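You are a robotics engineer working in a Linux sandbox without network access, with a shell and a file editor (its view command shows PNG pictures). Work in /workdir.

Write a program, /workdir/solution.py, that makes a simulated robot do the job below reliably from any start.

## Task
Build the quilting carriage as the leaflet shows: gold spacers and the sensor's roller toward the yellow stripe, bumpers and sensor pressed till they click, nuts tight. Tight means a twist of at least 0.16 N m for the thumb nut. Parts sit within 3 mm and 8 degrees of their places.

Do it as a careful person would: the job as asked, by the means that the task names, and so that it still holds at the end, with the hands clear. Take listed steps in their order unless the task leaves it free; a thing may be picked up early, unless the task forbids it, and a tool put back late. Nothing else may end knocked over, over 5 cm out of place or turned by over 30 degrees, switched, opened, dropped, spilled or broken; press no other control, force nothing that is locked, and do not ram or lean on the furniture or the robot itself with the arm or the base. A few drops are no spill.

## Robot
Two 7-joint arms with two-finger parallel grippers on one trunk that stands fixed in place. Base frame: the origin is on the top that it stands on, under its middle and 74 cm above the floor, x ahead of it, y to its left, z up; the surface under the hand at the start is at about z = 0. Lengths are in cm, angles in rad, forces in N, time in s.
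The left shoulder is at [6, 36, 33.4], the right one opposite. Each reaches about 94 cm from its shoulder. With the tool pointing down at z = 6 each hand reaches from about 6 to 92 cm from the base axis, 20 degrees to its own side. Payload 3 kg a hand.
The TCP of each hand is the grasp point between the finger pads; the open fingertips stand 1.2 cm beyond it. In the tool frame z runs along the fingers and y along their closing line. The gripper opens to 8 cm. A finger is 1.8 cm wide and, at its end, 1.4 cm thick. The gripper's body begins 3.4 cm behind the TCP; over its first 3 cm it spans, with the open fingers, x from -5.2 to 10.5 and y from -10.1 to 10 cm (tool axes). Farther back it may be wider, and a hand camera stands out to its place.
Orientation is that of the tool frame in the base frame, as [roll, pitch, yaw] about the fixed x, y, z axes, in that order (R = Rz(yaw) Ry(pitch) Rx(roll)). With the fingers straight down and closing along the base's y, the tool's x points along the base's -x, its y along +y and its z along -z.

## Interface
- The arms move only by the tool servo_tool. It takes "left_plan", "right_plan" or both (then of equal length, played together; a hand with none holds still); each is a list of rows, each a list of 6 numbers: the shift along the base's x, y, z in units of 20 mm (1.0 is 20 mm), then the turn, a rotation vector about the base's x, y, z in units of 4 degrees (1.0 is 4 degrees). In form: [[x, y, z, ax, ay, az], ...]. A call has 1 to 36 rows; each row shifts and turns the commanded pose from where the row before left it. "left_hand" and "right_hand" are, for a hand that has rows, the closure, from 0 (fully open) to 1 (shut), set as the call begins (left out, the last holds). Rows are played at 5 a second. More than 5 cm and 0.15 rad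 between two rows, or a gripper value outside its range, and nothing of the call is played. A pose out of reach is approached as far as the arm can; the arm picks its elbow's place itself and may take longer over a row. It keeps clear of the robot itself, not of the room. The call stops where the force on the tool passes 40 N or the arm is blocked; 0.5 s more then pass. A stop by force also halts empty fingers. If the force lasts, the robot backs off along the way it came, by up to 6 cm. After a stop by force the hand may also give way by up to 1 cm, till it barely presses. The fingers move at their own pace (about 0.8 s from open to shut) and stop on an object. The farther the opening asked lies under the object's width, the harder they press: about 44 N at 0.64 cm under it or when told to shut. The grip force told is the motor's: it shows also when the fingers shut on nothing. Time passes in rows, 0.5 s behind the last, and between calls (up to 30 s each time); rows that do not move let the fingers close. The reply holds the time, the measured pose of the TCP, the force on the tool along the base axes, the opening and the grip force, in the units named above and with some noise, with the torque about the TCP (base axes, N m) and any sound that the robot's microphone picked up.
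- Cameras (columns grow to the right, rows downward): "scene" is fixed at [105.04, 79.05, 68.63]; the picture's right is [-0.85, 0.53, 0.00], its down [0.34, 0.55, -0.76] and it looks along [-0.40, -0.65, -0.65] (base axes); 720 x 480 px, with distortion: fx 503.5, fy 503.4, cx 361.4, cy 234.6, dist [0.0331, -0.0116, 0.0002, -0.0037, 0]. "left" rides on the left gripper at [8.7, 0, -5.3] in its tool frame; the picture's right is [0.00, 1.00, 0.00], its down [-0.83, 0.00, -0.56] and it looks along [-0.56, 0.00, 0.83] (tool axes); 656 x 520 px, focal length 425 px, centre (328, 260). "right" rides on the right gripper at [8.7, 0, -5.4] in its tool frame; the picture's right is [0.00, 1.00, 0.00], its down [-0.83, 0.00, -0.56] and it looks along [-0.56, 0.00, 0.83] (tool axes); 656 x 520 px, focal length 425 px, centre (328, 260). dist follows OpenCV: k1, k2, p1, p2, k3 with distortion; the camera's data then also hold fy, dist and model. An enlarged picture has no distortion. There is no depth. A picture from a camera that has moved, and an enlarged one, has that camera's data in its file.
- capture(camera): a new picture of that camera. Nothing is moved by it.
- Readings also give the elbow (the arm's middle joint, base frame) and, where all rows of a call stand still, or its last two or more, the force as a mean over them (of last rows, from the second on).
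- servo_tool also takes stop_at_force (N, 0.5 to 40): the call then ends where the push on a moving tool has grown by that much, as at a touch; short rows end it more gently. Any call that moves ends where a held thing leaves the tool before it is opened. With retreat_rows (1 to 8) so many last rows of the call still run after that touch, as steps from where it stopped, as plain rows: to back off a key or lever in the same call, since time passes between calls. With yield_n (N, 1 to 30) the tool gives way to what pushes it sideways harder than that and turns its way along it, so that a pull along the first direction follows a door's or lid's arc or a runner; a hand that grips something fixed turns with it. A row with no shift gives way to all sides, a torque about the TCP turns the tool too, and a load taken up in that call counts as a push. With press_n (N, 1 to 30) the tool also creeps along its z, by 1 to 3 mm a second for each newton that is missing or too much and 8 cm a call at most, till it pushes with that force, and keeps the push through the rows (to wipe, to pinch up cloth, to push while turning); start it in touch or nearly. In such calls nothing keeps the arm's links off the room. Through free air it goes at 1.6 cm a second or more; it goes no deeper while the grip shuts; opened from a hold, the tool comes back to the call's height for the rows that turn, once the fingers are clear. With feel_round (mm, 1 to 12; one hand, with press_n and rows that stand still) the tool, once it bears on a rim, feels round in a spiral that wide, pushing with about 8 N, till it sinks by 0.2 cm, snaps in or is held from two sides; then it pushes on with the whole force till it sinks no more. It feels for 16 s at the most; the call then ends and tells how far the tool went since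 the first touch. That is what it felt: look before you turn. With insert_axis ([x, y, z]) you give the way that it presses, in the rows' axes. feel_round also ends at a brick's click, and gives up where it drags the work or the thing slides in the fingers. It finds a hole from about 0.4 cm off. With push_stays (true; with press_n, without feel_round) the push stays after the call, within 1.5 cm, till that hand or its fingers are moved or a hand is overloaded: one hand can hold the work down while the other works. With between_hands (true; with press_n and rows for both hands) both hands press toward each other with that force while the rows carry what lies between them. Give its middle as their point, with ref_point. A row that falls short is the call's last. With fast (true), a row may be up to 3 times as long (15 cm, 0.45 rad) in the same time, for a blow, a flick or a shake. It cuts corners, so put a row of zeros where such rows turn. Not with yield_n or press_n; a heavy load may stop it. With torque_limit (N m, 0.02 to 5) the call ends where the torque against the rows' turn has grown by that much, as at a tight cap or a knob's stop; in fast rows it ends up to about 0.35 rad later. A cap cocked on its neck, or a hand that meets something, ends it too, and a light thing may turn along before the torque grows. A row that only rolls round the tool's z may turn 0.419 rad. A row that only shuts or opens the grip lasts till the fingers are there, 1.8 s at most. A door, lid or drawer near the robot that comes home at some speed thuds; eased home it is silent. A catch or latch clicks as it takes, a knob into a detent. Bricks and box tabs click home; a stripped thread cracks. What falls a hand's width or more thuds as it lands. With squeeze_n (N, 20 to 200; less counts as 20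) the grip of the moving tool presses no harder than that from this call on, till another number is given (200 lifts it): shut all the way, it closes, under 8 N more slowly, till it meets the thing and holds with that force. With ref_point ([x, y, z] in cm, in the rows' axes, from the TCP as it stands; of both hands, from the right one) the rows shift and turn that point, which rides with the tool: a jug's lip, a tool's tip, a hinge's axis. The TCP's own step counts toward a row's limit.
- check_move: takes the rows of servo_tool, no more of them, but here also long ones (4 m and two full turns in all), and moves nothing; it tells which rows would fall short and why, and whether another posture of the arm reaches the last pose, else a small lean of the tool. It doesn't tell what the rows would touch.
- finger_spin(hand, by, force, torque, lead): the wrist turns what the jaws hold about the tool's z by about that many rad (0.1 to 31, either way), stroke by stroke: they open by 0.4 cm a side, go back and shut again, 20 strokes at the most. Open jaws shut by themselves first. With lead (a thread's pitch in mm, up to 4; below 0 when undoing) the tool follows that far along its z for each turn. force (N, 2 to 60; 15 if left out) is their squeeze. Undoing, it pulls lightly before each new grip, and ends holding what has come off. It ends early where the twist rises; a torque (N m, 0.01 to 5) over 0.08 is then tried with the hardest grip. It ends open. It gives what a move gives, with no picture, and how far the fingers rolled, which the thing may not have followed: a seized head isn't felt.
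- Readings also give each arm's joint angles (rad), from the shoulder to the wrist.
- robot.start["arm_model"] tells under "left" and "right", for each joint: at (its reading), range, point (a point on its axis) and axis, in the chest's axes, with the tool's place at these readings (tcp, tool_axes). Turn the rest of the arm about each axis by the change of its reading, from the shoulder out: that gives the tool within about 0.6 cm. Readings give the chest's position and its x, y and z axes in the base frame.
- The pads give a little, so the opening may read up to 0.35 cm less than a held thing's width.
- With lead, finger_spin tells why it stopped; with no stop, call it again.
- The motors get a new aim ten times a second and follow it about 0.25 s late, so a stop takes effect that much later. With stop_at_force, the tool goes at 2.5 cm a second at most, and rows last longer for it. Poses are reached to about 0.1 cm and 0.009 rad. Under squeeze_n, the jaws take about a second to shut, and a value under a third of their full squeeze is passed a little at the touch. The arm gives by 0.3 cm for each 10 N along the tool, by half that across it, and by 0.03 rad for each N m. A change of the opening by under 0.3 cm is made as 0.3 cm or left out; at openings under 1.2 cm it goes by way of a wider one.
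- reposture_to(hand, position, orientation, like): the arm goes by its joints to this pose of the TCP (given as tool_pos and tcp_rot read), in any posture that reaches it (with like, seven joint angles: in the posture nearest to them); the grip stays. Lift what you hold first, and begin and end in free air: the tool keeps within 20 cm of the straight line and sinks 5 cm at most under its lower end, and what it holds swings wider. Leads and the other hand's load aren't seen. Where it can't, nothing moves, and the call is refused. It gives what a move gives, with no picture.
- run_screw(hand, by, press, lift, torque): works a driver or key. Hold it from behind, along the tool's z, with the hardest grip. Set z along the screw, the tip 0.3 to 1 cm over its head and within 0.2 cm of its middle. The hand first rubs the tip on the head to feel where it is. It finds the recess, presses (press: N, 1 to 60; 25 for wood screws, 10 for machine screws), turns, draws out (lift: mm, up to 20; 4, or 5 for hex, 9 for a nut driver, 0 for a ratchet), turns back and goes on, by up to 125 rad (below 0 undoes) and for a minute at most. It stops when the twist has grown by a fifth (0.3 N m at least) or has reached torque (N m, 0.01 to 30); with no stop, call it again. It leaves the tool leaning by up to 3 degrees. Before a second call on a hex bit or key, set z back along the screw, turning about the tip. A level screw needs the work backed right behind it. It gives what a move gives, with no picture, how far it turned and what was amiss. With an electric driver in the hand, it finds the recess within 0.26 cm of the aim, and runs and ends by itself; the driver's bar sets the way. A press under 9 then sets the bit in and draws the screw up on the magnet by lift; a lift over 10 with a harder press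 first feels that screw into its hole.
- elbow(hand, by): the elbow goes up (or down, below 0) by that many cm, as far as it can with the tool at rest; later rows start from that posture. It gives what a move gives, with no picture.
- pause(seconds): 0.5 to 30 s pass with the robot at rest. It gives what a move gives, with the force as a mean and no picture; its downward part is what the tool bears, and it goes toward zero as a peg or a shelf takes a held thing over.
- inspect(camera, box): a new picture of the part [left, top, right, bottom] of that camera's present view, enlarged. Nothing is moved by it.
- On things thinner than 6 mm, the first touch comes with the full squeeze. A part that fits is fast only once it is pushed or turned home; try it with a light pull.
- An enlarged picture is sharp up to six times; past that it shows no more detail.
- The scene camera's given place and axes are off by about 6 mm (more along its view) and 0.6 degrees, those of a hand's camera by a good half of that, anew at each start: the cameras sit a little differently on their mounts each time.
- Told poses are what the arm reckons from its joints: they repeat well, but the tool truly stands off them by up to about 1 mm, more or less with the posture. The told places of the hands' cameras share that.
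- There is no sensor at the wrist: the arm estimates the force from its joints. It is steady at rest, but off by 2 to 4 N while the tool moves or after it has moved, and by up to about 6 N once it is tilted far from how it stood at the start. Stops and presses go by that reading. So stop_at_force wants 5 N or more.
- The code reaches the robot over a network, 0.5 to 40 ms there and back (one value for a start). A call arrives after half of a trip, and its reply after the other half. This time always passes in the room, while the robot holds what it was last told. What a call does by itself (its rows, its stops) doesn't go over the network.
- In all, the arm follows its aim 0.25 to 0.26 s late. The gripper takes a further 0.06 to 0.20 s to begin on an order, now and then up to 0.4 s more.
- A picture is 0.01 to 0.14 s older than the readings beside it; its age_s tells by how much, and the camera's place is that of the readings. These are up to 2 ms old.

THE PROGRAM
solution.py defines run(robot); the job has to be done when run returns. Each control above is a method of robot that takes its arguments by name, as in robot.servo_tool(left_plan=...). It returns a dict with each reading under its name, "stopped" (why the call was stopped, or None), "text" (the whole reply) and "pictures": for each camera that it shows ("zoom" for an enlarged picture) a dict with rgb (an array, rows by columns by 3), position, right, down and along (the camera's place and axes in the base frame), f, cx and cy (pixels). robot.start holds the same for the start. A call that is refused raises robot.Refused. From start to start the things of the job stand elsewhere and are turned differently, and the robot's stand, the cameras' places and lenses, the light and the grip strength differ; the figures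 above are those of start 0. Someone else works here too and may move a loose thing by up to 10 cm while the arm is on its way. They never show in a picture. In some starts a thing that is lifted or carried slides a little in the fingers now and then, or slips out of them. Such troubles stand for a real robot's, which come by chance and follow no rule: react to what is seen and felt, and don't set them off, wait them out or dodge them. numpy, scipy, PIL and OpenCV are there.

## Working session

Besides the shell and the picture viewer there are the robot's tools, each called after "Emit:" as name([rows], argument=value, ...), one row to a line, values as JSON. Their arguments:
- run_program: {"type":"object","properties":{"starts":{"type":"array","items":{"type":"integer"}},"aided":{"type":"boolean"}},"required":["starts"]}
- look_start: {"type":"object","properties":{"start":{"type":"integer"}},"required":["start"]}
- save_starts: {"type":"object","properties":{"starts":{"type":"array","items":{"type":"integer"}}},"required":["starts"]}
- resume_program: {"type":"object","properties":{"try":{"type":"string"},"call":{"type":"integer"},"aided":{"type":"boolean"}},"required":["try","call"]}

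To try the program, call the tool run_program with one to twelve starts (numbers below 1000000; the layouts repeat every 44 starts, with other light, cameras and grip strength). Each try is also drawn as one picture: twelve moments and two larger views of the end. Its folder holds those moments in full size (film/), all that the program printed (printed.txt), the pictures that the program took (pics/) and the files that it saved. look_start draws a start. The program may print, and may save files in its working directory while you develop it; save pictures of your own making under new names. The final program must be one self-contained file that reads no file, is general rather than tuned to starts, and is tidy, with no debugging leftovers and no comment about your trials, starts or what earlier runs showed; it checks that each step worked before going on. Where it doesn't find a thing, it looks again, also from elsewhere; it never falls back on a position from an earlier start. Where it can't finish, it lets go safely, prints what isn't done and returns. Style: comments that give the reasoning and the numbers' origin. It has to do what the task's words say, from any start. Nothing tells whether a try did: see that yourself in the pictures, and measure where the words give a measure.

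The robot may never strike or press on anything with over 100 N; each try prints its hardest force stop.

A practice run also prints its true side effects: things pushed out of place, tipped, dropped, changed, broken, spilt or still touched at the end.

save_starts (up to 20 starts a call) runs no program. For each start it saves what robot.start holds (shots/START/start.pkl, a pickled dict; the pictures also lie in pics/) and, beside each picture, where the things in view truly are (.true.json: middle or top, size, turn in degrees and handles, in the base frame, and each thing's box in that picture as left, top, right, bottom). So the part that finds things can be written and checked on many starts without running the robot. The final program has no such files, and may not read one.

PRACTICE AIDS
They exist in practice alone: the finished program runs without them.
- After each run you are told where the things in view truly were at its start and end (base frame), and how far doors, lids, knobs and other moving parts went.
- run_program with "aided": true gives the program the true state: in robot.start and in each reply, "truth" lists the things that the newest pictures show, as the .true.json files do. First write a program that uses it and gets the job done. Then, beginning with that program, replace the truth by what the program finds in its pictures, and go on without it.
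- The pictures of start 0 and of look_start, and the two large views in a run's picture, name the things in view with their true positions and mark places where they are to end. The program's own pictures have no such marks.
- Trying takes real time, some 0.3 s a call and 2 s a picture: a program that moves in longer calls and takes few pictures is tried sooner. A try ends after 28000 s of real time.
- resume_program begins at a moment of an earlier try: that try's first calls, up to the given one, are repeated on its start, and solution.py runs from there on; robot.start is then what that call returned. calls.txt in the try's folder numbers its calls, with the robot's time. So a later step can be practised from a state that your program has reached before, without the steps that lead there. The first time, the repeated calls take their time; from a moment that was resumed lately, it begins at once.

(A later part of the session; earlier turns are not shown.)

```bash
cd /workdir && ls && wc -l src/* && cat build.sh && cat src/a_head.py src/a_log.py src/b_shapes.py
```

```text
__pycache__
build.sh
mont.py
pics
runs
shots
solution.py
src
start0
t1.py
t2.py
tools.py
util.py
   84 src/a_head.py
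    5 src/a_log.py
  193 src/b_shapes.py
  146 src/c_view.py
   81 src/d_colour.py
  167 src/e_arm.py
  138 src/f_world.py
  115 src/k_build.py
   10 src/x_collect.py
   18 src/x_probe.py
  957 total
#!/bin/bash
cd /workdir; cat src/[a-w]_*.py $1 > solution.py; python3 -m py_compile solution.py
"""Builds the quilting carriage in the leaflet's order: sensor, bumpers, spacers, wheels, washers, nuts.

Parts are found by colour in pictures from the hand cameras, and located by fitting their known
outlines to the edges in enlarged pictures. Every grasp and every fit is checked by sight or feel.
Lengths are in cm, angles in degrees unless a name says otherwise, forces in N.
"""
import itertools

import cv2
import numpy as np
from scipy.optimize import least_squares
from scipy.spatial.transform import Rotation

UP = np.array([0.0, 0.0, 1.0])


def unit(v):
    return v / np.maximum(np.linalg.norm(v, axis=-1, keepdims=True), 1e-12)


def spin(vector):
    """Rotation matrix of a rotation vector in rad."""
    return cv2.Rodrigues(np.asarray(vector, float))[0]


def turn_z(degrees):
    return spin(np.radians(degrees) * UP)


def heading(degrees):
    return np.array([np.cos(np.radians(degrees)), np.sin(np.radians(degrees)), 0.0])


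def bearing(v):
    return np.degrees(np.arctan2(v[1], v[0]))


def wrap(degrees):
    return (degrees + 180) % 360 - 180


def angle_between(a, b):
    return np.degrees(np.arccos(np.clip(unit(a) @ unit(b), -1, 1)))


def flat_distance(a, b):
    return np.hypot(a[0] - b[0], a[1] - b[1])


class Pose:
    """A rigid placement: position p and rotation matrix R."""

    def __init__(self, p=(0, 0, 0), R=None):
        self.p = np.array(p, float)
        self.R = np.eye(3) if R is None else np.array(R, float)

    def __call__(self, points):
        return np.asarray(points, float) @ self.R.T + self.p

    def __matmul__(self, other):
        return Pose(self(other.p), self.R @ other.R)

    def local(self, points):
        return (np.asarray(points, float) - self.p) @ self.R

    def inverse(self):
        return Pose(-self.p @ self.R, self.R.T)

    def shifted(self, by):
        return Pose(self.p + by, self.R)

    @property
    def axis(self):
        return self.R[:, 2]

    @property
    def yaw(self):
        return bearing(self.R[:, 0])

    @property
    def tilt(self):
        return angle_between(self.axis, UP)


def log(*a):
    with open("log.txt", "a") as f:
        print(*a, file=f)


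# ---------------------------------------------------------------- shapes of the things

class Shape:
    """The edges of a thing in its own frame, with the convex solids that can hide them."""

    def __init__(self, spacing=0.1):
        self.spacing = spacing
        self.edges = np.zeros((0, 7))    # point, tangent, weight
        self.barrels = []                # round sides, whose outline depends on the eye
        self.solids = []                 # (normals, offsets)
        self.hull = np.zeros((0, 3))     # outermost points, to tell how low the thing reaches

    def line(self, a, b, weight=1.0, spacing=None):
        self.edges = np.vstack([self.edges, self._segment(a, b, weight, spacing or self.spacing)])
        return self

    @staticmethod
    def _segment(a, b, weight, spacing):
        a, b = np.array(a, float), np.array(b, float)
        n = max(2, int(np.linalg.norm(b - a) / spacing))
        points = a + (np.arange(n)[:, None] + 0.5) / n * (b - a)
        return np.hstack([points, np.tile(unit(b - a), (n, 1)), np.full((n, 1), weight)])

    def circle(self, r, z, weight=1.0, at=(0, 0)):
        t = np.linspace(0, 2 * np.pi, max(20, int(2 * np.pi * r / self.spacing)), endpoint=False)
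        c, s = np.cos(t), np.sin(t)
        ring = np.stack([at[0] + r * c, at[1] + r * s, z + 0 * t, -s, c, 0 * t, weight + 0 * t], 1)
        self.edges = np.vstack([self.edges, ring])
        return self

    def polygon(self, corners, z, weight=1.0, spacing=None):
        for a, b in zip(corners, np.roll(corners, -1, 0)):
            self.line([*a, z], [*b, z], weight, spacing)
        return self

    def prism(self, corners, z0, z1):
        """A solid over an anticlockwise polygon."""
        corners = np.array(corners, float)
        side = unit(np.roll(corners, -1, 0) - corners)
        normals = np.vstack([np.stack([side[:, 1], -side[:, 0], 0 * side[:, 0]], 1), UP, -UP])
        self.solids.append((normals, np.r_[(normals[:-2, :2] * corners).sum(1), z1, -z0]))
        self.hull = np.vstack([self.hull] + [np.c_[corners, np.full(len(corners), z)] for z in (z0, z1)])
        return self

    def cylinder(self, r, z0, z1, weight=1.0, at=(0, 0)):
        if weight:
            self.barrels.append((np.array(at, float), r, z0, z1, weight))
        return self.prism(regular(r, 24) + at, z0, z1)

    def hides(self, points, eye):
        """Which points lie behind a solid. Solids are shrunk by 0.1 mm, lest they hide their own edges."""
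        hidden = np.zeros(len(points), bool)
        for normals, offsets in self.solids:
            room = offsets - 0.01 - points @ normals.T
            rate = (eye - points) @ normals.T
            t = room / np.where(np.abs(rate) < 1e-9, 1e-9, rate)
            enter = np.where(rate < -1e-9, t, 0).max(1)
            leave = np.where(rate >= -1e-9, t, 1).min(1)
            hidden |= leave > np.maximum(enter, 0)
        return hidden

    def outline(self, eye, every=1):
        """The edge samples seen from an eye given in the thing's frame."""
        parts = [self.edges]
        for at, r, z0, z1, weight in self.barrels:
            to_eye = eye[:2] - at
            if np.linalg.norm(to_eye) > 1.5 * r:
                for sign in (-1, 1):
                    t = np.arctan2(to_eye[1], to_eye[0]) + sign * np.arccos(r / np.linalg.norm(to_eye))
                    xy = at + r * np.array([np.cos(t), np.sin(t)])
                    parts.append(self._segment([*xy, z0], [*xy, z1], weight, self.spacing))
        edges = np.vstack(parts)[::every]
        return edges[~self.hides(edges[:, :3], eye)]

    def lowest(self, R):
        """How far the thing reaches below its origin when it is turned by R."""
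        return -(self.hull @ R[2]).min()


def regular(r, n):
    t = np.arange(n) * 2 * np.pi / n
    return r * np.stack([np.cos(t), np.sin(t)], 1)


def rectangle(x0, x1, y0, y1):
    return np.array([[x0, y0], [x1, y0], [x1, y1], [x0, y1]], float)


# All sizes were measured in enlarged pictures. The plate's frame lies on the table under its
# middle, with x toward the yellow stripe.
PLATE_HALF = (8.5, 13.0)
PLATE_TOP = 1.0
STUD_TOP = 5.1
STUDS = np.array([[5.5, -7.5], [5.5, 7.5], [-5.5, -7.5], [-5.5, 7.5]])    # the stripe's pair first
BUMPER_HOLES = np.array([[0.0, -11.6], [0.0, 11.6]])
SENSOR_HOLES = np.array([[0.0, -1.2], [0.0, 1.2]])
STRIPE = (7.38, 8.22, -11.8, 11.8)


def plate_shape():
    shape = Shape()
    for at in STUDS:
        shape.circle(0.3, STUD_TOP, at=at)
    for at in BUMPER_HOLES:
        shape.circle(0.44, PLATE_TOP, at=at)
    for at in SENSOR_HOLES:
        shape.circle(0.34, PLATE_TOP, at=at)
    hx, hy = PLATE_HALF
    for sign in (-1, 1):
        shape.line([sign * hx, 1.5 - hy, PLATE_TOP], [sign * hx, hy - 1.5, PLATE_TOP], 0.5, spacing=0.7)
        shape.line([1.5 - hx, sign * hy, PLATE_TOP], [hx - 1.5, sign * hy, PLATE_TOP], 0.5, spacing=0.5)
    return shape.polygon(rectangle(*STRIPE), PLATE_TOP, spacing=0.5)


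def ring_shape(radius, face, half, side_weight):
    """A chamfered ring with a 9 mm bore. Bright steel mirrors the table, so its sides count for little."""
    shape = Shape().cylinder(radius, 0.05 - half, half - 0.05, side_weight).cylinder(face, -half, half, 0)
    for sign in (-1, 1):
        shape.circle(face, sign * half).circle(0.45, sign * half, 1.5).circle(radius, sign * (half - 0.05), side_weight / 2)
    return shape


def wheel_shape():
    shape = Shape(0.15).cylinder(2.33, -0.8, 0.8, 0)
    for sign in (-1, 1):
        shape.circle(2.33, sign * 0.8).circle(0.85, sign * 0.8).circle(0.45, sign * 0.8, 2)
        shape.circle(2.4, sign * 0.73, 0.5).cylinder(2.4, *sorted([sign * 0.4, sign * 0.73]))
    return shape


def hexagon_shape():
    shape = Shape().prism(regular(1.1, 6), -0.6, 0.6).prism(regular(1.155, 6), -0.55, 0.55)
    for sign in (-1, 1):
        shape.polygon(regular(1.1, 6), sign * 0.6).polygon(regular(0.45, 6), sign * 0.6)
        shape.polygon(regular(1.155, 6), sign * 0.55, 0.4)
    for corner in regular(1.155, 6):
        shape.line([*corner, -0.55], [*corner, 0.55], 0.6)
    return shape


def nut_shape():
    """A ribbed knob on a brass boss."""
    shape = Shape().cylinder(1.27, -0.55, 0.55, 0).cylinder(1.34, -0.46, 0.46).cylinder(0.8, -1.05, -0.55)
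    shape.circle(1.27, 0.55).circle(0.43, 0.55, 1.5).circle(1.34, 0.46, 0.3).circle(1.34, -0.48, 0.6)
    return shape.circle(0.8, -0.56).circle(0.8, -1.03).circle(0.43, -1.05)


def bumper_shape():
    """A chamfered head on a tapered stem."""
    shape = Shape().cylinder(1.0, -0.9, 0.7).cylinder(0.8, 0.7, 0.9, 0).cylinder(0.4, -1.37, -0.9, 1.5)
    shape.cylinder(0.27, -1.6, -1.37, 0)
    return shape.circle(1.0, -0.9).circle(1.0, 0.7, 0.7).circle(0.8, 0.9, 0.7).circle(0.27, -1.6)


def sensor_shape():
    """A box on two pegs, with the roller on an arm along x. The box's edges are rounded by about 1 mm."""
    box = rectangle(-1.47, 1.47, -2.17, 2.17)
    shape = Shape(0.15).prism(box, -0.83, 0.82).polygon(box, 0.82).polygon(box, -0.83)
    for corner in box:
        shape.line([*corner, -0.83], [*corner, 0.82], 0.6)
    for at in SENSOR_HOLES:
        shape.cylinder(0.3, -1.55, -0.85, at=at)
    roller = (2.6, 0)
    shape.prism(rectangle(1.5, 3.1, -0.55, 0.55), -0.1, 0.95).cylinder(1.1, 0.95, 1.65, at=roller)
    return shape.circle(1.09, 0.96, at=roller).circle(1.09, 1.65, at=roller).circle(0.3, 1.85, 2, at=roller)


class Kind:
    """A kind of part. Its frame lies in the middle of what the fingers take, with z up once it is fitted."""

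    def __init__(self, name, count, shape, width, colour, tilts, spins=(0,), two_sided=False, shoulder=None):
        self.name, self.count, self.shape = name, count, shape
        self.width = width              # between the fingers
        self.colour = colour
        self.tilts, self.spins = tilts, spins    # the attitudes it is looked for in, and the turns about its axis
        self.two_sided = two_sided      # either face may be up
        self.below = shape.lowest(np.eye(3))
        self.shoulder = shoulder or self.below    # the face that it is seated on lies this far under the origin
        self.above = shape.hull[:, 2].max()
        self.radius = np.linalg.norm(shape.hull[:, :2], axis=1).max()


PLATE = plate_shape()
SENSOR = Kind("sensor", 1, sensor_shape(), 4.4, "blue", (0,), range(0, 360, 10), shoulder=0.85)
BUMPER = Kind("bumper", 2, bumper_shape(), 2.0, "red", (0, 20, 60, 75, 90, 105, 120, 180), shoulder=0.9)
GOLD = Kind("gold spacer", 2, hexagon_shape(), 2.0, "gold", (0, 20, 35, 50, 90), (0, 15, 30, 45), True)
ROUND = Kind("round spacer", 2, ring_shape(1.0, 0.95, 0.6, 0.5), 2.0, "steel", (0, 20, 35, 50, 90), two_sided=True)
WHEEL = Kind("wheel", 4, wheel_shape(), 4.8, "white", (0, 12, 22, 35, 90), two_sided=True)
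WASHER = Kind("washer", 4, ring_shape(1.1, 1.05, 0.15, 0.3), 2.2, "steel", (0, 15, 30), two_sided=True)
NUT = Kind("thumb nut", 4, nut_shape(), 2.7, "purple", (0, 22, 42, 57, 72, 90, 110, 155, 180))
KINDS = (SENSOR, BUMPER, GOLD, ROUND, WHEEL, WASHER, NUT)
```

```bash
cd /workdir && cat src/c_view.py src/d_colour.py
```

```text
# ---------------------------------------------------------------- pictures and outline fitting

class View:
    """A picture with its camera's pose (axes: right, down, along) and, for a hand camera, the tool's."""

    def __init__(self, picture, correction=Pose(), tool=None, gap=8.0):
        self.rgb = np.ascontiguousarray(picture["rgb"], np.uint8)
        axes = np.stack([picture["right"], picture["down"], picture["along"]], 1)
        self.told = Pose(picture["position"], Rotation.from_matrix(axes).as_matrix())
        self.camera = self.told @ correction
        self.f = picture["f"]
        self.centre = np.array([picture["cx"], picture["cy"]])
        if picture.get("dist") is not None:
            lens = np.array([[self.f, 0, self.centre[0]], [0, picture["fy"], self.centre[1]], [0, 0, 1]])
            self.rgb = cv2.undistort(self.rgb, lens, np.array(picture["dist"], float))
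        self.tool = tool
        self.fingers = Shape()
        if tool is not None:
            for y0, y1 in ((gap / 2 - 0.05, gap / 2 + 3), (-gap / 2 - 3, -gap / 2 + 0.05)):
                self.fingers.prism(rectangle(-1.2, 1.2, y0, y1), -4, 1.35)
        self.smooth = cv2.GaussianBlur(self.rgb.astype(np.float32), (0, 0), 1.0)

    def project(self, points):
        c = self.camera.local(points)
        return self.centre + self.f * c[..., :2] / np.maximum(c[..., 2:], 1e-3)

    def on_level(self, pixel, z):
        """Where the ray through a pixel meets the level z."""
        ray = self.camera.R @ np.r_[(np.asarray(pixel) - self.centre) / self.f, 1]
        return self.camera.p + ray * (z - self.camera.p[2]) / ray[2]

    def scale(self, point):
        """Pixels to the cm at a point."""
        return self.f / max(self.camera.local(point)[2], 1e-3)

    def shows(self, points, border=3):
        uv = self.project(points)
        seen = ((uv > border) & (uv < np.array(self.rgb.shape[1::-1]) - 1 - border)).all(1)
        if self.tool is not None:
            seen &= ~self.fingers.hides(self.tool.local(points), self.tool.local(self.camera.p))
        return seen

    def sample(self, image, uv):
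        uv = uv.astype(np.float32)
        return cv2.remap(image, uv[..., 0], uv[..., 1], cv2.INTER_LINEAR, borderMode=cv2.BORDER_REPLICATE)


def match_edges(view, shape, pose, reach):
    """Looks for an edge across each visible sample of the outline, up to `reach` cm to either side.

    Gives the samples (own frame), their normals in the picture, the pixels found, the samples'
    weights and how clear each edge is (0 to 1).
    """
    edges = shape.outline(pose.local(view.camera.p))
    edges = edges[view.shows(pose(edges[:, :3]))]
    if not len(edges):
        return np.zeros((0, 3)), np.zeros((0, 2)), np.zeros((0, 2)), np.zeros(0), np.zeros(0)
    uv = view.project(pose(edges[:, :3]))
    along = unit(view.project(pose(edges[:, :3] + 0.01 * edges[:, 3:6])) - uv)
    normal = along[:, ::-1] * [1, -1]
    span = max(2.0, reach * view.scale(pose.p))
    steps = np.arange(-np.ceil(span) - 2, np.ceil(span) + 2.5)
    across = uv[:, None] + steps[None, :, None] * normal[:, None]
    profile = sum(view.sample(view.smooth, across + k * along[:, None]) for k in (-1.5, 0, 1.5)) / 3
    slope = np.linalg.norm(profile[:, 2:] - profile[:, :-2], axis=2) / 2
    slope /= profile.mean((1, 2))[:, None] + 20    # relative to the brightness, so that shade does not weaken an edge
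    inner, steps = slope[:, 1:-1], steps[2:-2]
    peak = (inner >= slope[:, :-2]) & (inner > slope[:, 2:])
    best = (peak * np.sqrt(inner) * np.exp(-(steps / span) ** 2)).argmax(1)
    rows = np.arange(len(uv))
    a, b, c = (slope[rows, best + k] for k in range(3))
    offset = steps[best] + np.clip((a - c) / (2 * np.minimum(a - 2 * b + c, -1e-9)), -0.5, 0.5)
    # Grain and wood fibres give slopes of up to 0.015 a pixel, the parts' edges 0.04 and more.
    clear = peak[rows, best] * np.clip((b - 0.012) / 0.03, 0, 1)
    return edges[:, :3], normal, uv + offset[:, None] * normal, edges[:, 6], clear


def edge_support(views, shape, pose):
    """The share of the visible outline that lies on an edge of the pictures."""
    hit = total = 0.0
    for view in views:
        points, normal, found, weight, clear = match_edges(view, shape, pose, 0.04)
        miss = ((found - view.project(pose(points))) * normal).sum(1) / max(1.0, 0.035 * view.scale(pose.p))
        hit += (weight * clear * np.exp(-0.5 * miss ** 2)).sum()
        total += weight.sum()
    return hit / max(total, 10.0)


def fit_pose(views, shape, pose, play, floor=None, reaches=(0.2, 0.15, 0.1, 0.07, 0.05, 0.04, 0.03), frame=np.eye(3)):
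    """Draws a pose onto the pictures' edges.

    `play` is how far the start may be off: three shifts (cm) and three turns (degrees) in the axes
    of `frame`. With `floor`, the thing's lowest point is taken to rest at that level.
    """
    sigma = np.r_[play[:3], np.radians(play[3:])]
    prior = np.kron(np.eye(2), frame.T) / sigma[:, None]
    start = pose
    for reach in reaches:
        drift = np.r_[pose.p - start.p, Rotation.from_matrix(pose.R @ start.R.T).as_rotvec()]
        rows, misses = [prior], [-prior @ drift]
        for view in views:
            points, normal, found, weight, clear = match_edges(view, shape, pose, reach)
            world = pose(points)
            c = view.camera.local(world)
            slope = np.c_[normal, -(normal * c[:, :2]).sum(1) / c[:, 2]] * view.f / c[:, 2:] @ view.camera.R.T
            miss = ((found - view.project(world)) * normal).sum(1)
            scale = view.scale(pose.p)
            trust = np.sqrt(weight * clear / (1 + (miss / max(0.8, 0.4 * reach * scale)) ** 2) ** 2)
            trust /= max(1.0, 0.04 * scale)    # one sample is good to about a pixel or 0.4 mm
            rows.append(np.c_[slope, np.cross(world - pose.p, slope)] * trust[:, None])
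            misses.append(miss * trust)
        if floor is not None:
            rows.append(np.array([[0, 0, 1, 0, 0, 0]]) / 0.02)
            misses.append([(floor + shape.lowest(pose.R) - pose.p[2]) / 0.02])
        step = np.linalg.lstsq(np.vstack(rows), np.concatenate(misses), rcond=None)[0]
        pose = Pose(pose.p + step[:3], spin(step[3:]) @ pose.R)
    return pose


class Chart:
    """A level of the world as a picture from straight above: rows run along x, columns along y."""

    def __init__(self, low, high, per_cm):
        self.low, self.per_cm = np.array(low[:2], float), per_cm
        axes = [np.arange(low[k], high[k], 1 / per_cm) for k in (0, 1)]
        self.xy = np.stack(np.meshgrid(*axes, indexing="ij"), -1)

    def points(self, z):
        return np.dstack([self.xy, np.full(self.xy.shape[:2], z)])

    def draw(self, view, z):
        """The view's colours at level z, and where it shows that level."""
        points = self.points(z)
        blur = 0.4 * view.scale(points.mean((0, 1))) / self.per_cm
        image = view.rgb.astype(np.float32)
        if 0.6 < blur < 8:
            image = cv2.GaussianBlur(image, (0, 0), blur)
        return view.sample(image, view.project(points)), view.shows(points.reshape(-1, 3)).reshape(points.shape[:2])

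    def cell(self, point):
        return np.round((np.asarray(point)[..., :2] - self.low) * self.per_cm).astype(int)

    def point(self, cell, z=0.0):
        return np.r_[self.low + np.asarray(cell) / self.per_cm, z]


# ---------------------------------------------------------------- colours

class Colours:
    """Tells the materials apart by log(R/G), log(B/G) and log(G), each taken relative to the green mat.

    The mat is in every wide picture, so this cancels the camera's cast and exposure. Measured values:
    mat (0, 0, 0), plate (0.36, 0.19, -0.5), wood (0.46, -0.07, 0.3), paper and steel (0.35, 0.15, any).
    """

    def __init__(self, rgb, mat):
        r, g, b = np.moveaxis(np.log(rgb.astype(np.float32) + 4), -1, 0)
        red, blue, light = r - g - mat[0], b - g - mat[1], g - mat[2]
        self.red, self.blue, self.light = red, blue, light
        self.mat = (red < 0.17) & (blue < 0.17)
        self.wood = (red > 0.3) & (red < 0.68) & (blue > -0.24) & (blue < 0.05) & (light > -0.7)
        self.grey = (red > 0.17) & (red < 0.55) & (blue > 0.05) & (blue < 0.32)
        self.yellow = (red > 0.25) & (red < 0.95) & (blue < -0.27)
        self.dark = self.grey & (light < 0.05)
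        self.pale = self.grey & (light > -0.1)


def mat_colour(view):
    """The mat's log colour in a picture: the median of its greenest pixels."""
    r, g, b = np.log(view.rgb[::3, ::3].reshape(-1, 3).astype(np.float32) + 4).T
    green = (r - g < -0.14) & (b - g < -0.04) & (g > 3.8)
    if green.sum() < 200:
        return np.array([-0.27, -0.17, 4.75])    # the usual value
    return np.median(np.stack([r - g, b - g, g], 1)[green], 0)


def material_maps(views, chart, z, names):
    """For each material, the share of the views that show it at each place of the chart."""
    maps, count = dict.fromkeys(names, 0.0), 0.0
    for view in views:
        rgb, seen = chart.draw(view, z)
        colours = Colours(rgb, mat_colour(view))
        for name in names:
            maps[name] = maps[name] + (getattr(colours, name) & seen)
        count = count + seen
    return {name: (maps[name] / np.maximum(count, 1)).astype(np.float32) for name in names}


def find_pattern(chart, maps, patches, yaws, allowed=True):
    """The best place and yaw for a pattern of (rectangle, material, weight) patches, with its score."""
    half = int(max(np.linalg.norm(rectangle(*box), axis=1).max() for box, _, _ in patches) * chart.per_cm) + 1
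    grid = np.stack(np.meshgrid(*[np.arange(-half, half + 1) / chart.per_cm] * 2, indexing="ij"), -1)
    best = (-np.inf, None)
    for yaw in yaws:
        x, y = np.moveaxis(grid @ turn_z(yaw)[:2, :2], -1, 0)
        kernels = {}
        for (x0, x1, y0, y1), name, weight in patches:
            inside = np.clip(np.minimum.reduce([x - x0, x1 - x, y - y0, y1 - y]) * chart.per_cm + 0.5, 0, 1)
            kernels[name] = kernels.get(name, 0) + weight * inside / inside.sum()
        score = sum(cv2.filter2D(maps[name], -1, kernel, borderType=cv2.BORDER_CONSTANT)
                    for name, kernel in kernels.items())
        score = np.where(allowed, score, -np.inf)
        cell = np.unravel_index(score.argmax(), score.shape)
        if score[cell] > best[0]:
            best = (score[cell], Pose(chart.point(cell), turn_z(yaw)))
    return best


def surround(hx, hy, width, name, weight):
    """Patches for a band round a rectangle."""
    bands = [(-hx - width, -hx, -hy, hy), (hx, hx + width, -hy, hy),
             (-hx, hx, -hy - width, -hy), (-hx, hx, hy, hy + width)]
    return [(band, name, weight / 4) for band in bands]


def spot_plate(views):
    """The plate's rough pose: a dark rectangle with a yellow stripe and mat round it. None if not seen."""
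    chart = Chart((10, -45), (90, 60), 2)
    maps = material_maps(views, chart, PLATE_TOP, ("dark", "yellow", "mat"))
    hx, hy = PLATE_HALF
    patches = [((-hx, STRIPE[0], -hy, hy), "dark", 1), (STRIPE, "yellow", 0.7)]
    patches += surround(hx, hy, 2, "dark", -0.5) + surround(hx, hy, 2, "mat", 0.5)
    rough = find_pattern(chart, maps, patches, np.arange(0, 360, 6))[1]
    score, pose = find_pattern(chart, maps, patches, rough.yaw + np.arange(-5, 5.1))
    return pose if score > 0.8 else None
```

```bash
cd /workdir && cat src/e_arm.py src/f_world.py
```

```text
# ---------------------------------------------------------------- the arms

CAMERA_AT = np.array([8.7, 0, -5.3])         # the hand camera in the tool frame
CAMERA_LOOKS = np.array([-0.562, 0, 0.827])
TIP = 1.3                                    # the fingertips touch down this far beyond the TCP
FULL_GAP = 8.0


class Trouble(Exception):
    """A step went wrong in a way that looking again and trying anew may mend."""


class Stance:
    """A tool pose with the closing line level.

    At yaw 0 the camera is on the robot's side of the hand and looks ahead. `lean` tips the hand
    about the closing line; above 0 it lifts the camera.
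    """

    def __init__(self, p, yaw, lean=0.0):
        self.p, self.yaw, self.lean = np.array(p, float), float(yaw), float(lean)
        self.R = turn_z(yaw) @ spin([0, np.radians(lean), 0]) @ np.diag([-1.0, 1, -1])

    @property
    def pose(self):
        return Pose(self.p, self.R)

    def shifted(self, by):
        return Stance(self.p + by, self.yaw, self.lean)

    def at_height(self, z):
        return Stance([self.p[0], self.p[1], z], self.yaw, self.lean)

    def toward(self, other, share):
        return Stance(self.p + share * (other.p - self.p), self.yaw + share * (other.yaw - self.yaw),
                      self.lean + share * (other.lean - self.lean))

    @staticmethod
    def placing(in_tool, point, yaw, lean=0.0):
        """The stance that brings a point of the tool frame to a point of the world."""
        return Stance(point - Stance(point, yaw, lean).R @ in_tool, yaw, lean)


def steps_along(stances, shift=3.0, turn=7.0):
    """Cuts a path into steps; the defaults stay under a row's limits of 5 cm and 0.15 rad."""
    steps = []
    for a, b in zip(stances, stances[1:]):
        need = max(np.linalg.norm(b.p - a.p) / shift, np.hypot(b.yaw - a.yaw, b.lean - a.lean) / turn)
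        n = int(np.ceil(need - 1e-6))
        steps += [a.toward(b, (k + 1) / n) for k in range(n)]
    return steps


def rows_through(poses):
    """servo_tool rows (20 mm and 4 degrees a unit) from each pose to the next."""
    return [[*map(float, (b.p - a.p) / 2), *map(float, Rotation.from_matrix(b.R @ a.R.T).as_rotvec(degrees=True) / 4)]
            for a, b in zip(poses, poses[1:])]


class Arm:
    def __init__(self, robot, side):
        self.robot, self.side = robot, side
        self.sign = 1 if side == "left" else -1
        self.shoulder = np.array(robot.start["chest position"]) + robot.start["arm_model"][side]["point"][0]
        self.correction = Pose()     # from the camera's told pose to its true one
        self.bias = np.zeros(3)      # from the told position to the true one
        self.read(robot.start)
        self.aim = self.pose         # the commanded pose, as far as it is known
        yaw = bearing(self.pose.R[:, 1]) - 90
        self.stance = Stance(self.pose.p, self.unwound(self.pose.p, yaw),
                             np.degrees(np.arcsin(-self.pose.axis @ heading(yaw))))
        self.mount = self.pose.inverse() @ View(robot.start["pictures"][side]).told
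        self.opening = self.gap
        self.parked = False

    def read(self, reply):
        self.reply = reply
        turned = Rotation.from_euler("xyz", reply[self.side + "_tcp_rot"]).as_matrix()
        self.pose = Pose(reply[self.side + "_tool_pos"] + self.bias, turned)
        self.gap = reply[self.side + "_finger_gap"]
        self.force = np.array(reply[self.side + "_ft_force"])

    def unwound(self, p, yaw):
        """The same yaw, counted from the middle of the last joint's range (45 degrees inward of the arm)."""
        middle = bearing(p - self.shoulder) - 45 * self.sign
        return middle + wrap(yaw - middle)

    def wrist(self, stance):
        """The wrist's centre: 20.7 cm up the tool and 8.8 cm off its axis (arm_model), toward the shoulder."""
        z = stance.R[:, 2]
        on_axis = stance.p - 20.7 * z
        back = self.shoulder - on_axis
        return on_axis + 8.8 * unit(back - (back @ z) * z)

    def forearm(self, stance):
        """Points along the forearm with the elbow up; the links are 32.7 and 39.3 cm long."""
        wrist = self.wrist(stance)
        span = np.linalg.norm(self.shoulder - wrist)
        back = (self.shoulder - wrist) / span
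        cosine = np.clip((39.3 ** 2 + span ** 2 - 32.7 ** 2) / (2 * 39.3 * span), -1, 1)
        way = cosine * back + np.sqrt(1 - cosine ** 2) * unit(UP - back[2] * back)
        return wrist + np.outer([0, 8, 16, 24], way)

    def slack(self, stance):
        """How far (cm) a stance is from the ends of the arm's reach; 10 degrees of the last joint count as 1 cm."""
        stretch = np.linalg.norm(self.wrist(stance) - self.shoulder)    # the links fold from 20 to 71.9 cm
        twist = stance.yaw - bearing(stance.p - self.shoulder) + 45 * self.sign    # range: 164 degrees either way
        return min(71.0 - stretch, stretch - 21.0, (152 - abs(twist)) / 10)

    def can_follow(self, stances):
        """Asks the robot whether the arm gets through these stances from where it is."""
        steps = steps_along([self.stance] + stances, shift=15, turn=45)
        if not steps:
            return True
        try:
            reply = self.robot.check_move(**{self.side + "_plan": rows_through([self.aim] + [s.pose for s in steps])})
        except self.robot.Refused:
            return False
        return "would fall short" not in reply["text"]

    def play(self, poses, opening=None, **options):
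        """One servo_tool call through these poses."""
        if opening is not None:
            self.opening = opening
            options[self.side + "_hand"] = float(np.clip(1 - opening / FULL_GAP, 0, 1))
        self.parked = False
        rows = rows_through([self.aim] + poses)
        self.read(self.robot.servo_tool(**{self.side + "_plan": rows}, **options))
        self.aim = poses[-1]

    def move(self, stances, opening=None, shift=3.0, turn=7.0):
        """Goes through free air."""
        steps = steps_along([self.stance] + stances, shift, turn) + stances[-1:]
        while steps:
            batch, steps = steps[:36], steps[36:]
            self.play([s.pose for s in batch], opening)
            self.stance = batch[-1]
            short = np.linalg.norm(self.pose.p - self.aim.p)
            if self.reply["stopped"] or short > 0.5:
                self.aim = self.pose
                self.stance = min([self.stance] + batch, key=lambda s: np.linalg.norm(s.p - self.pose.p)
                                  + np.linalg.norm(s.R - self.pose.R) * 10)
                raise Trouble(f"the {self.side} arm fell short: {self.reply['stopped'] or 'out of reach'}")
            self.track()

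    def track(self):
        """Mends the idea of the commanded pose. The joints stick by about 1 mm, so small misses are averaged."""
        miss = self.pose.p - self.aim.p
        twist = Rotation.from_matrix(self.pose.R @ self.aim.R.T).as_rotvec()
        self.aim = Pose(self.aim.p + miss * (0.8 if np.linalg.norm(miss) > 0.18 else 0.35),
                        spin(twist * (0.8 if np.linalg.norm(twist) > 0.014 else 0.25)) @ self.aim.R)

    def look(self, point=None, half=None):
        """A picture; with a point, enlarged to `half` cm round it."""
        if point is None:
            picture = self.robot.capture(camera=self.side)["pictures"][self.side]
        else:
            wide = self.robot.start["pictures"][self.side]
            size = np.array(wide["rgb"].shape[1::-1], float)
            c = (self.pose @ self.mount).local(point)
            middle = np.array([wide["cx"], wide["cy"]]) + wide["f"] * c[:2] / c[2]
            box = size * np.clip(2 * half * wide["f"] / c[2] / size[1], 1 / 6, 0.95)    # sharp up to six times
            corner = np.clip(middle - box / 2, 0, size - box)
            picture = self.robot.inspect(camera=self.side, box=[int(v) for v in (*corner, *(corner + box))])["pictures"]["zoom"]
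        return View({**picture, "position": picture["position"] + self.bias}, self.correction, self.pose, self.gap)


# ---------------------------------------------------------------- what is on the table

def box_points(x, y, z, step):
    """Points on a box's faces, no more than `step` apart."""
    axes = [np.linspace(a, b, int(np.ceil((b - a) / step)) + 1) for a, b in (x, y, z)]
    grid = np.stack(np.meshgrid(*axes, indexing="ij"), -1).reshape(-1, 3)
    return grid[((grid == grid.min(0)) | (grid == grid.max(0))).any(1)]


def finger_points(gap):
    """Both fingers in the tool frame: 1.8 cm wide, 1.4 cm thick at the end and thicker farther back."""
    finger = np.vstack([box_points((-0.9, 0.9), (0, 1.4), (-1.0, TIP - 0.05), 0.6),
                        box_points((-1.1, 1.1), (0.7, 2.6), (-3.4, -1.6), 1.1)]) + [0, gap / 2, 0]
    return np.vstack([finger, finger * [1, -1, 1]])


# The hand's underside, found by leaning it and lowering it till it touched: body, back, camera, wrist.
HAND_POINTS = np.vstack([box_points((-3.2, 3.2), (-10.2, 10.2), (-3.4, -3.4), 1.3),
                         box_points((-5.3, -5.3), (-10.2, 10.2), (-9, -4.4), 1.6),
                         box_points((3.2, 3.2), (-10.2, 10.2), (-9, -5), 2.1),
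                         box_points((4.6, 9.8), (-4, 4), (-5.0, -5.0), 1.35),
                         box_points((10.6, 10.6), (-4, 4), (-9, -6), 1.6),
                         np.c_[regular(5.6, 12), np.full(12, -12)], np.c_[regular(5.6, 12), np.full(12, -18)]])
FOREARM_RADIUS = 6.5

# The leaflet is an A3 sheet that leans back at 60 degrees; its frame lies in the middle of its lower edge.
LEAFLET_HALF, LEAFLET_TOP, LEAFLET_DEPTH, LEAFLET_FOOT = 21.0, 26.0, 15.0, 19.0
LEAFLET_FACE = np.array([np.sin(np.pi / 3), 0, np.cos(np.pi / 3)])


class Slab:
    """A board or the plate."""

    def __init__(self, pose, half, top):
        self.pose, self.half, self.top = pose, np.array(half), top

    def outside(self, points):
        """How far points lie outside its outline; below 0 inside."""
        over = np.abs((np.asarray(points)[..., :2] - self.pose.p[:2]) @ self.pose.R[:2, :2]) - self.half
        return np.linalg.norm(np.maximum(over, 0), axis=-1) + np.minimum(over.max(-1), 0)


class Part:
    """A loose part: first only a spot of its colour, later a fitted pose."""

    def __init__(self, kind, pose, score=1.0):
        self.kind, self.pose, self.score = kind, pose, score
        self.fitted = False
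        self.failures = 0

    def posts(self):
        """Upright cylinders (x, y, radius, top) that cover it."""
        kind, pose = self.kind, self.pose
        if not self.fitted:
            return [[*pose.p[:2], kind.radius + 0.3, pose.p[2] + kind.above + 0.6]]
        hull = pose(kind.shape.hull)
        if kind is SENSOR:
            return [[*pose(at)[:2], r, hull[:, 2].max()] for at, r in (([0, -1, 0], 1.9), ([0, 1, 0], 1.9), ([2.6, 0, 0], 1.1))]
        return [[*pose.p[:2], np.linalg.norm(hull[:, :2] - pose.p[:2], axis=1).max(), hull[:, 2].max()]]


class World:
    def __init__(self, plate):
        self.plate = Slab(plate, PLATE_HALF, PLATE_TOP)
        self.boards = []
        self.leaflet = plate @ Pose([-15, 0, 0])    # nearer than it can stand, till it has been seen
        self.parts = []                             # loose ones
        self.fitted = []                            # those on the plate
        self.chart = self.bare = None               # where the mat or a board is bare

    @property
    def slabs(self):
        return self.boards + [self.plate]

    def on_plate(self, xy, z):
        return self.plate.pose([*xy, z])

    def floor(self, point):
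        return max([0.0] + [slab.top for slab in self.slabs if slab.outside(point) < 0])

    def floors_near(self, point, reach):
        """The levels that a thing within `reach` of a point may rest on."""
        outside = [(slab.outside(point), slab.top) for slab in self.slabs]
        levels = {top for distance, top in outside if distance < reach}
        return sorted(levels | ({0.0} if all(distance > -reach - 1 for distance, _ in outside) else set()))

    def posts(self, ignore=()):
        studs = [[*self.on_plate(at, 0)[:2], 0.45, STUD_TOP] for at in STUDS]
        return np.array(studs + [post for part in self.parts + self.fitted if part not in ignore for post in part.posts()])

    def leaflet_room(self, points):
        q = self.leaflet.local(points)
        return np.maximum.reduce([q @ LEAFLET_FACE, np.abs(q[..., 1]) - LEAFLET_HALF,
                                  q[..., 2] - LEAFLET_TOP, -LEAFLET_FOOT - q[..., 0]])

    def room(self, points, posts, side=0.15):
        """The least room that points (..., n, 3) have over or beside the things on the table.

        Things count as solid down to the table, so room here means room all the way up too.
        `side` is the doubt about where their sides are.
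        """
        z = points[..., 2]
        room = self.leaflet_room(points) - 0.8
        for slab in self.slabs:
            room = np.minimum(room, np.maximum(slab.outside(points) - side, z - slab.top))
        low, high = points.reshape(-1, 3).min(0), points.reshape(-1, 3).max(0)
        for x, y, r, top in posts:
            if top > low[2] - 2 and low[0] - r - 2 < x < high[0] + r + 2 and low[1] - r - 2 < y < high[1] + r + 2:
                beside = np.hypot(points[..., 0] - x, points[..., 1] - y) - r - side
                room = np.minimum(room, np.maximum(beside, z - top - 0.1))
        return room.min(-1)

    def hand_room(self, arm, stance, posts):
        """The room round the hand's body, the camera and the forearm."""
        hand, forearm = stance.pose(HAND_POINTS), arm.forearm(stance)
        return min(self.room(hand, posts, side=0.7), hand[:, 2].min(),
                   self.leaflet_room(forearm).min() - FOREARM_RADIUS, forearm[0, 2] - FOREARM_RADIUS - 3)

    def route(self, arm, goal):
        """Stances that take the hand to a goal: up, across and down, as low as is clear. None if there are none."""
        start, posts = arm.stance, self.posts()
        # At 9.5 cm a held part clears the finished stacks, which are 5.7 cm high.
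        near = flat_distance(start.p, goal.p) < 3 and np.hypot(goal.yaw - start.yaw, goal.lean - start.lean) < 25
        for height in ((0, 9.5, 14, 20, 28, 36) if near else (9.5, 14, 20, 28, 36)):
            a, b = start.at_height(max(start.p[2], height)), goal.at_height(max(goal.p[2], height))
            middle = a.toward(b, 0.5)
            outward = unit((middle.p - arm.shoulder) * [1, 1, 0])
            for detour in (0, 14):
                path = [a, middle.shifted(detour * outward), b]
                steps = steps_along(path, 4, 20)
                if all(arm.slack(s) > -0.3 and self.hand_room(arm, s, posts) > min(1.0, s.p[2] / 10) for s in steps[:-1]) \
                        and arm.can_follow(path + [goal]):
                    return path + [goal]
                if arm.slack(b) < -0.3:
                    break
        return None
```

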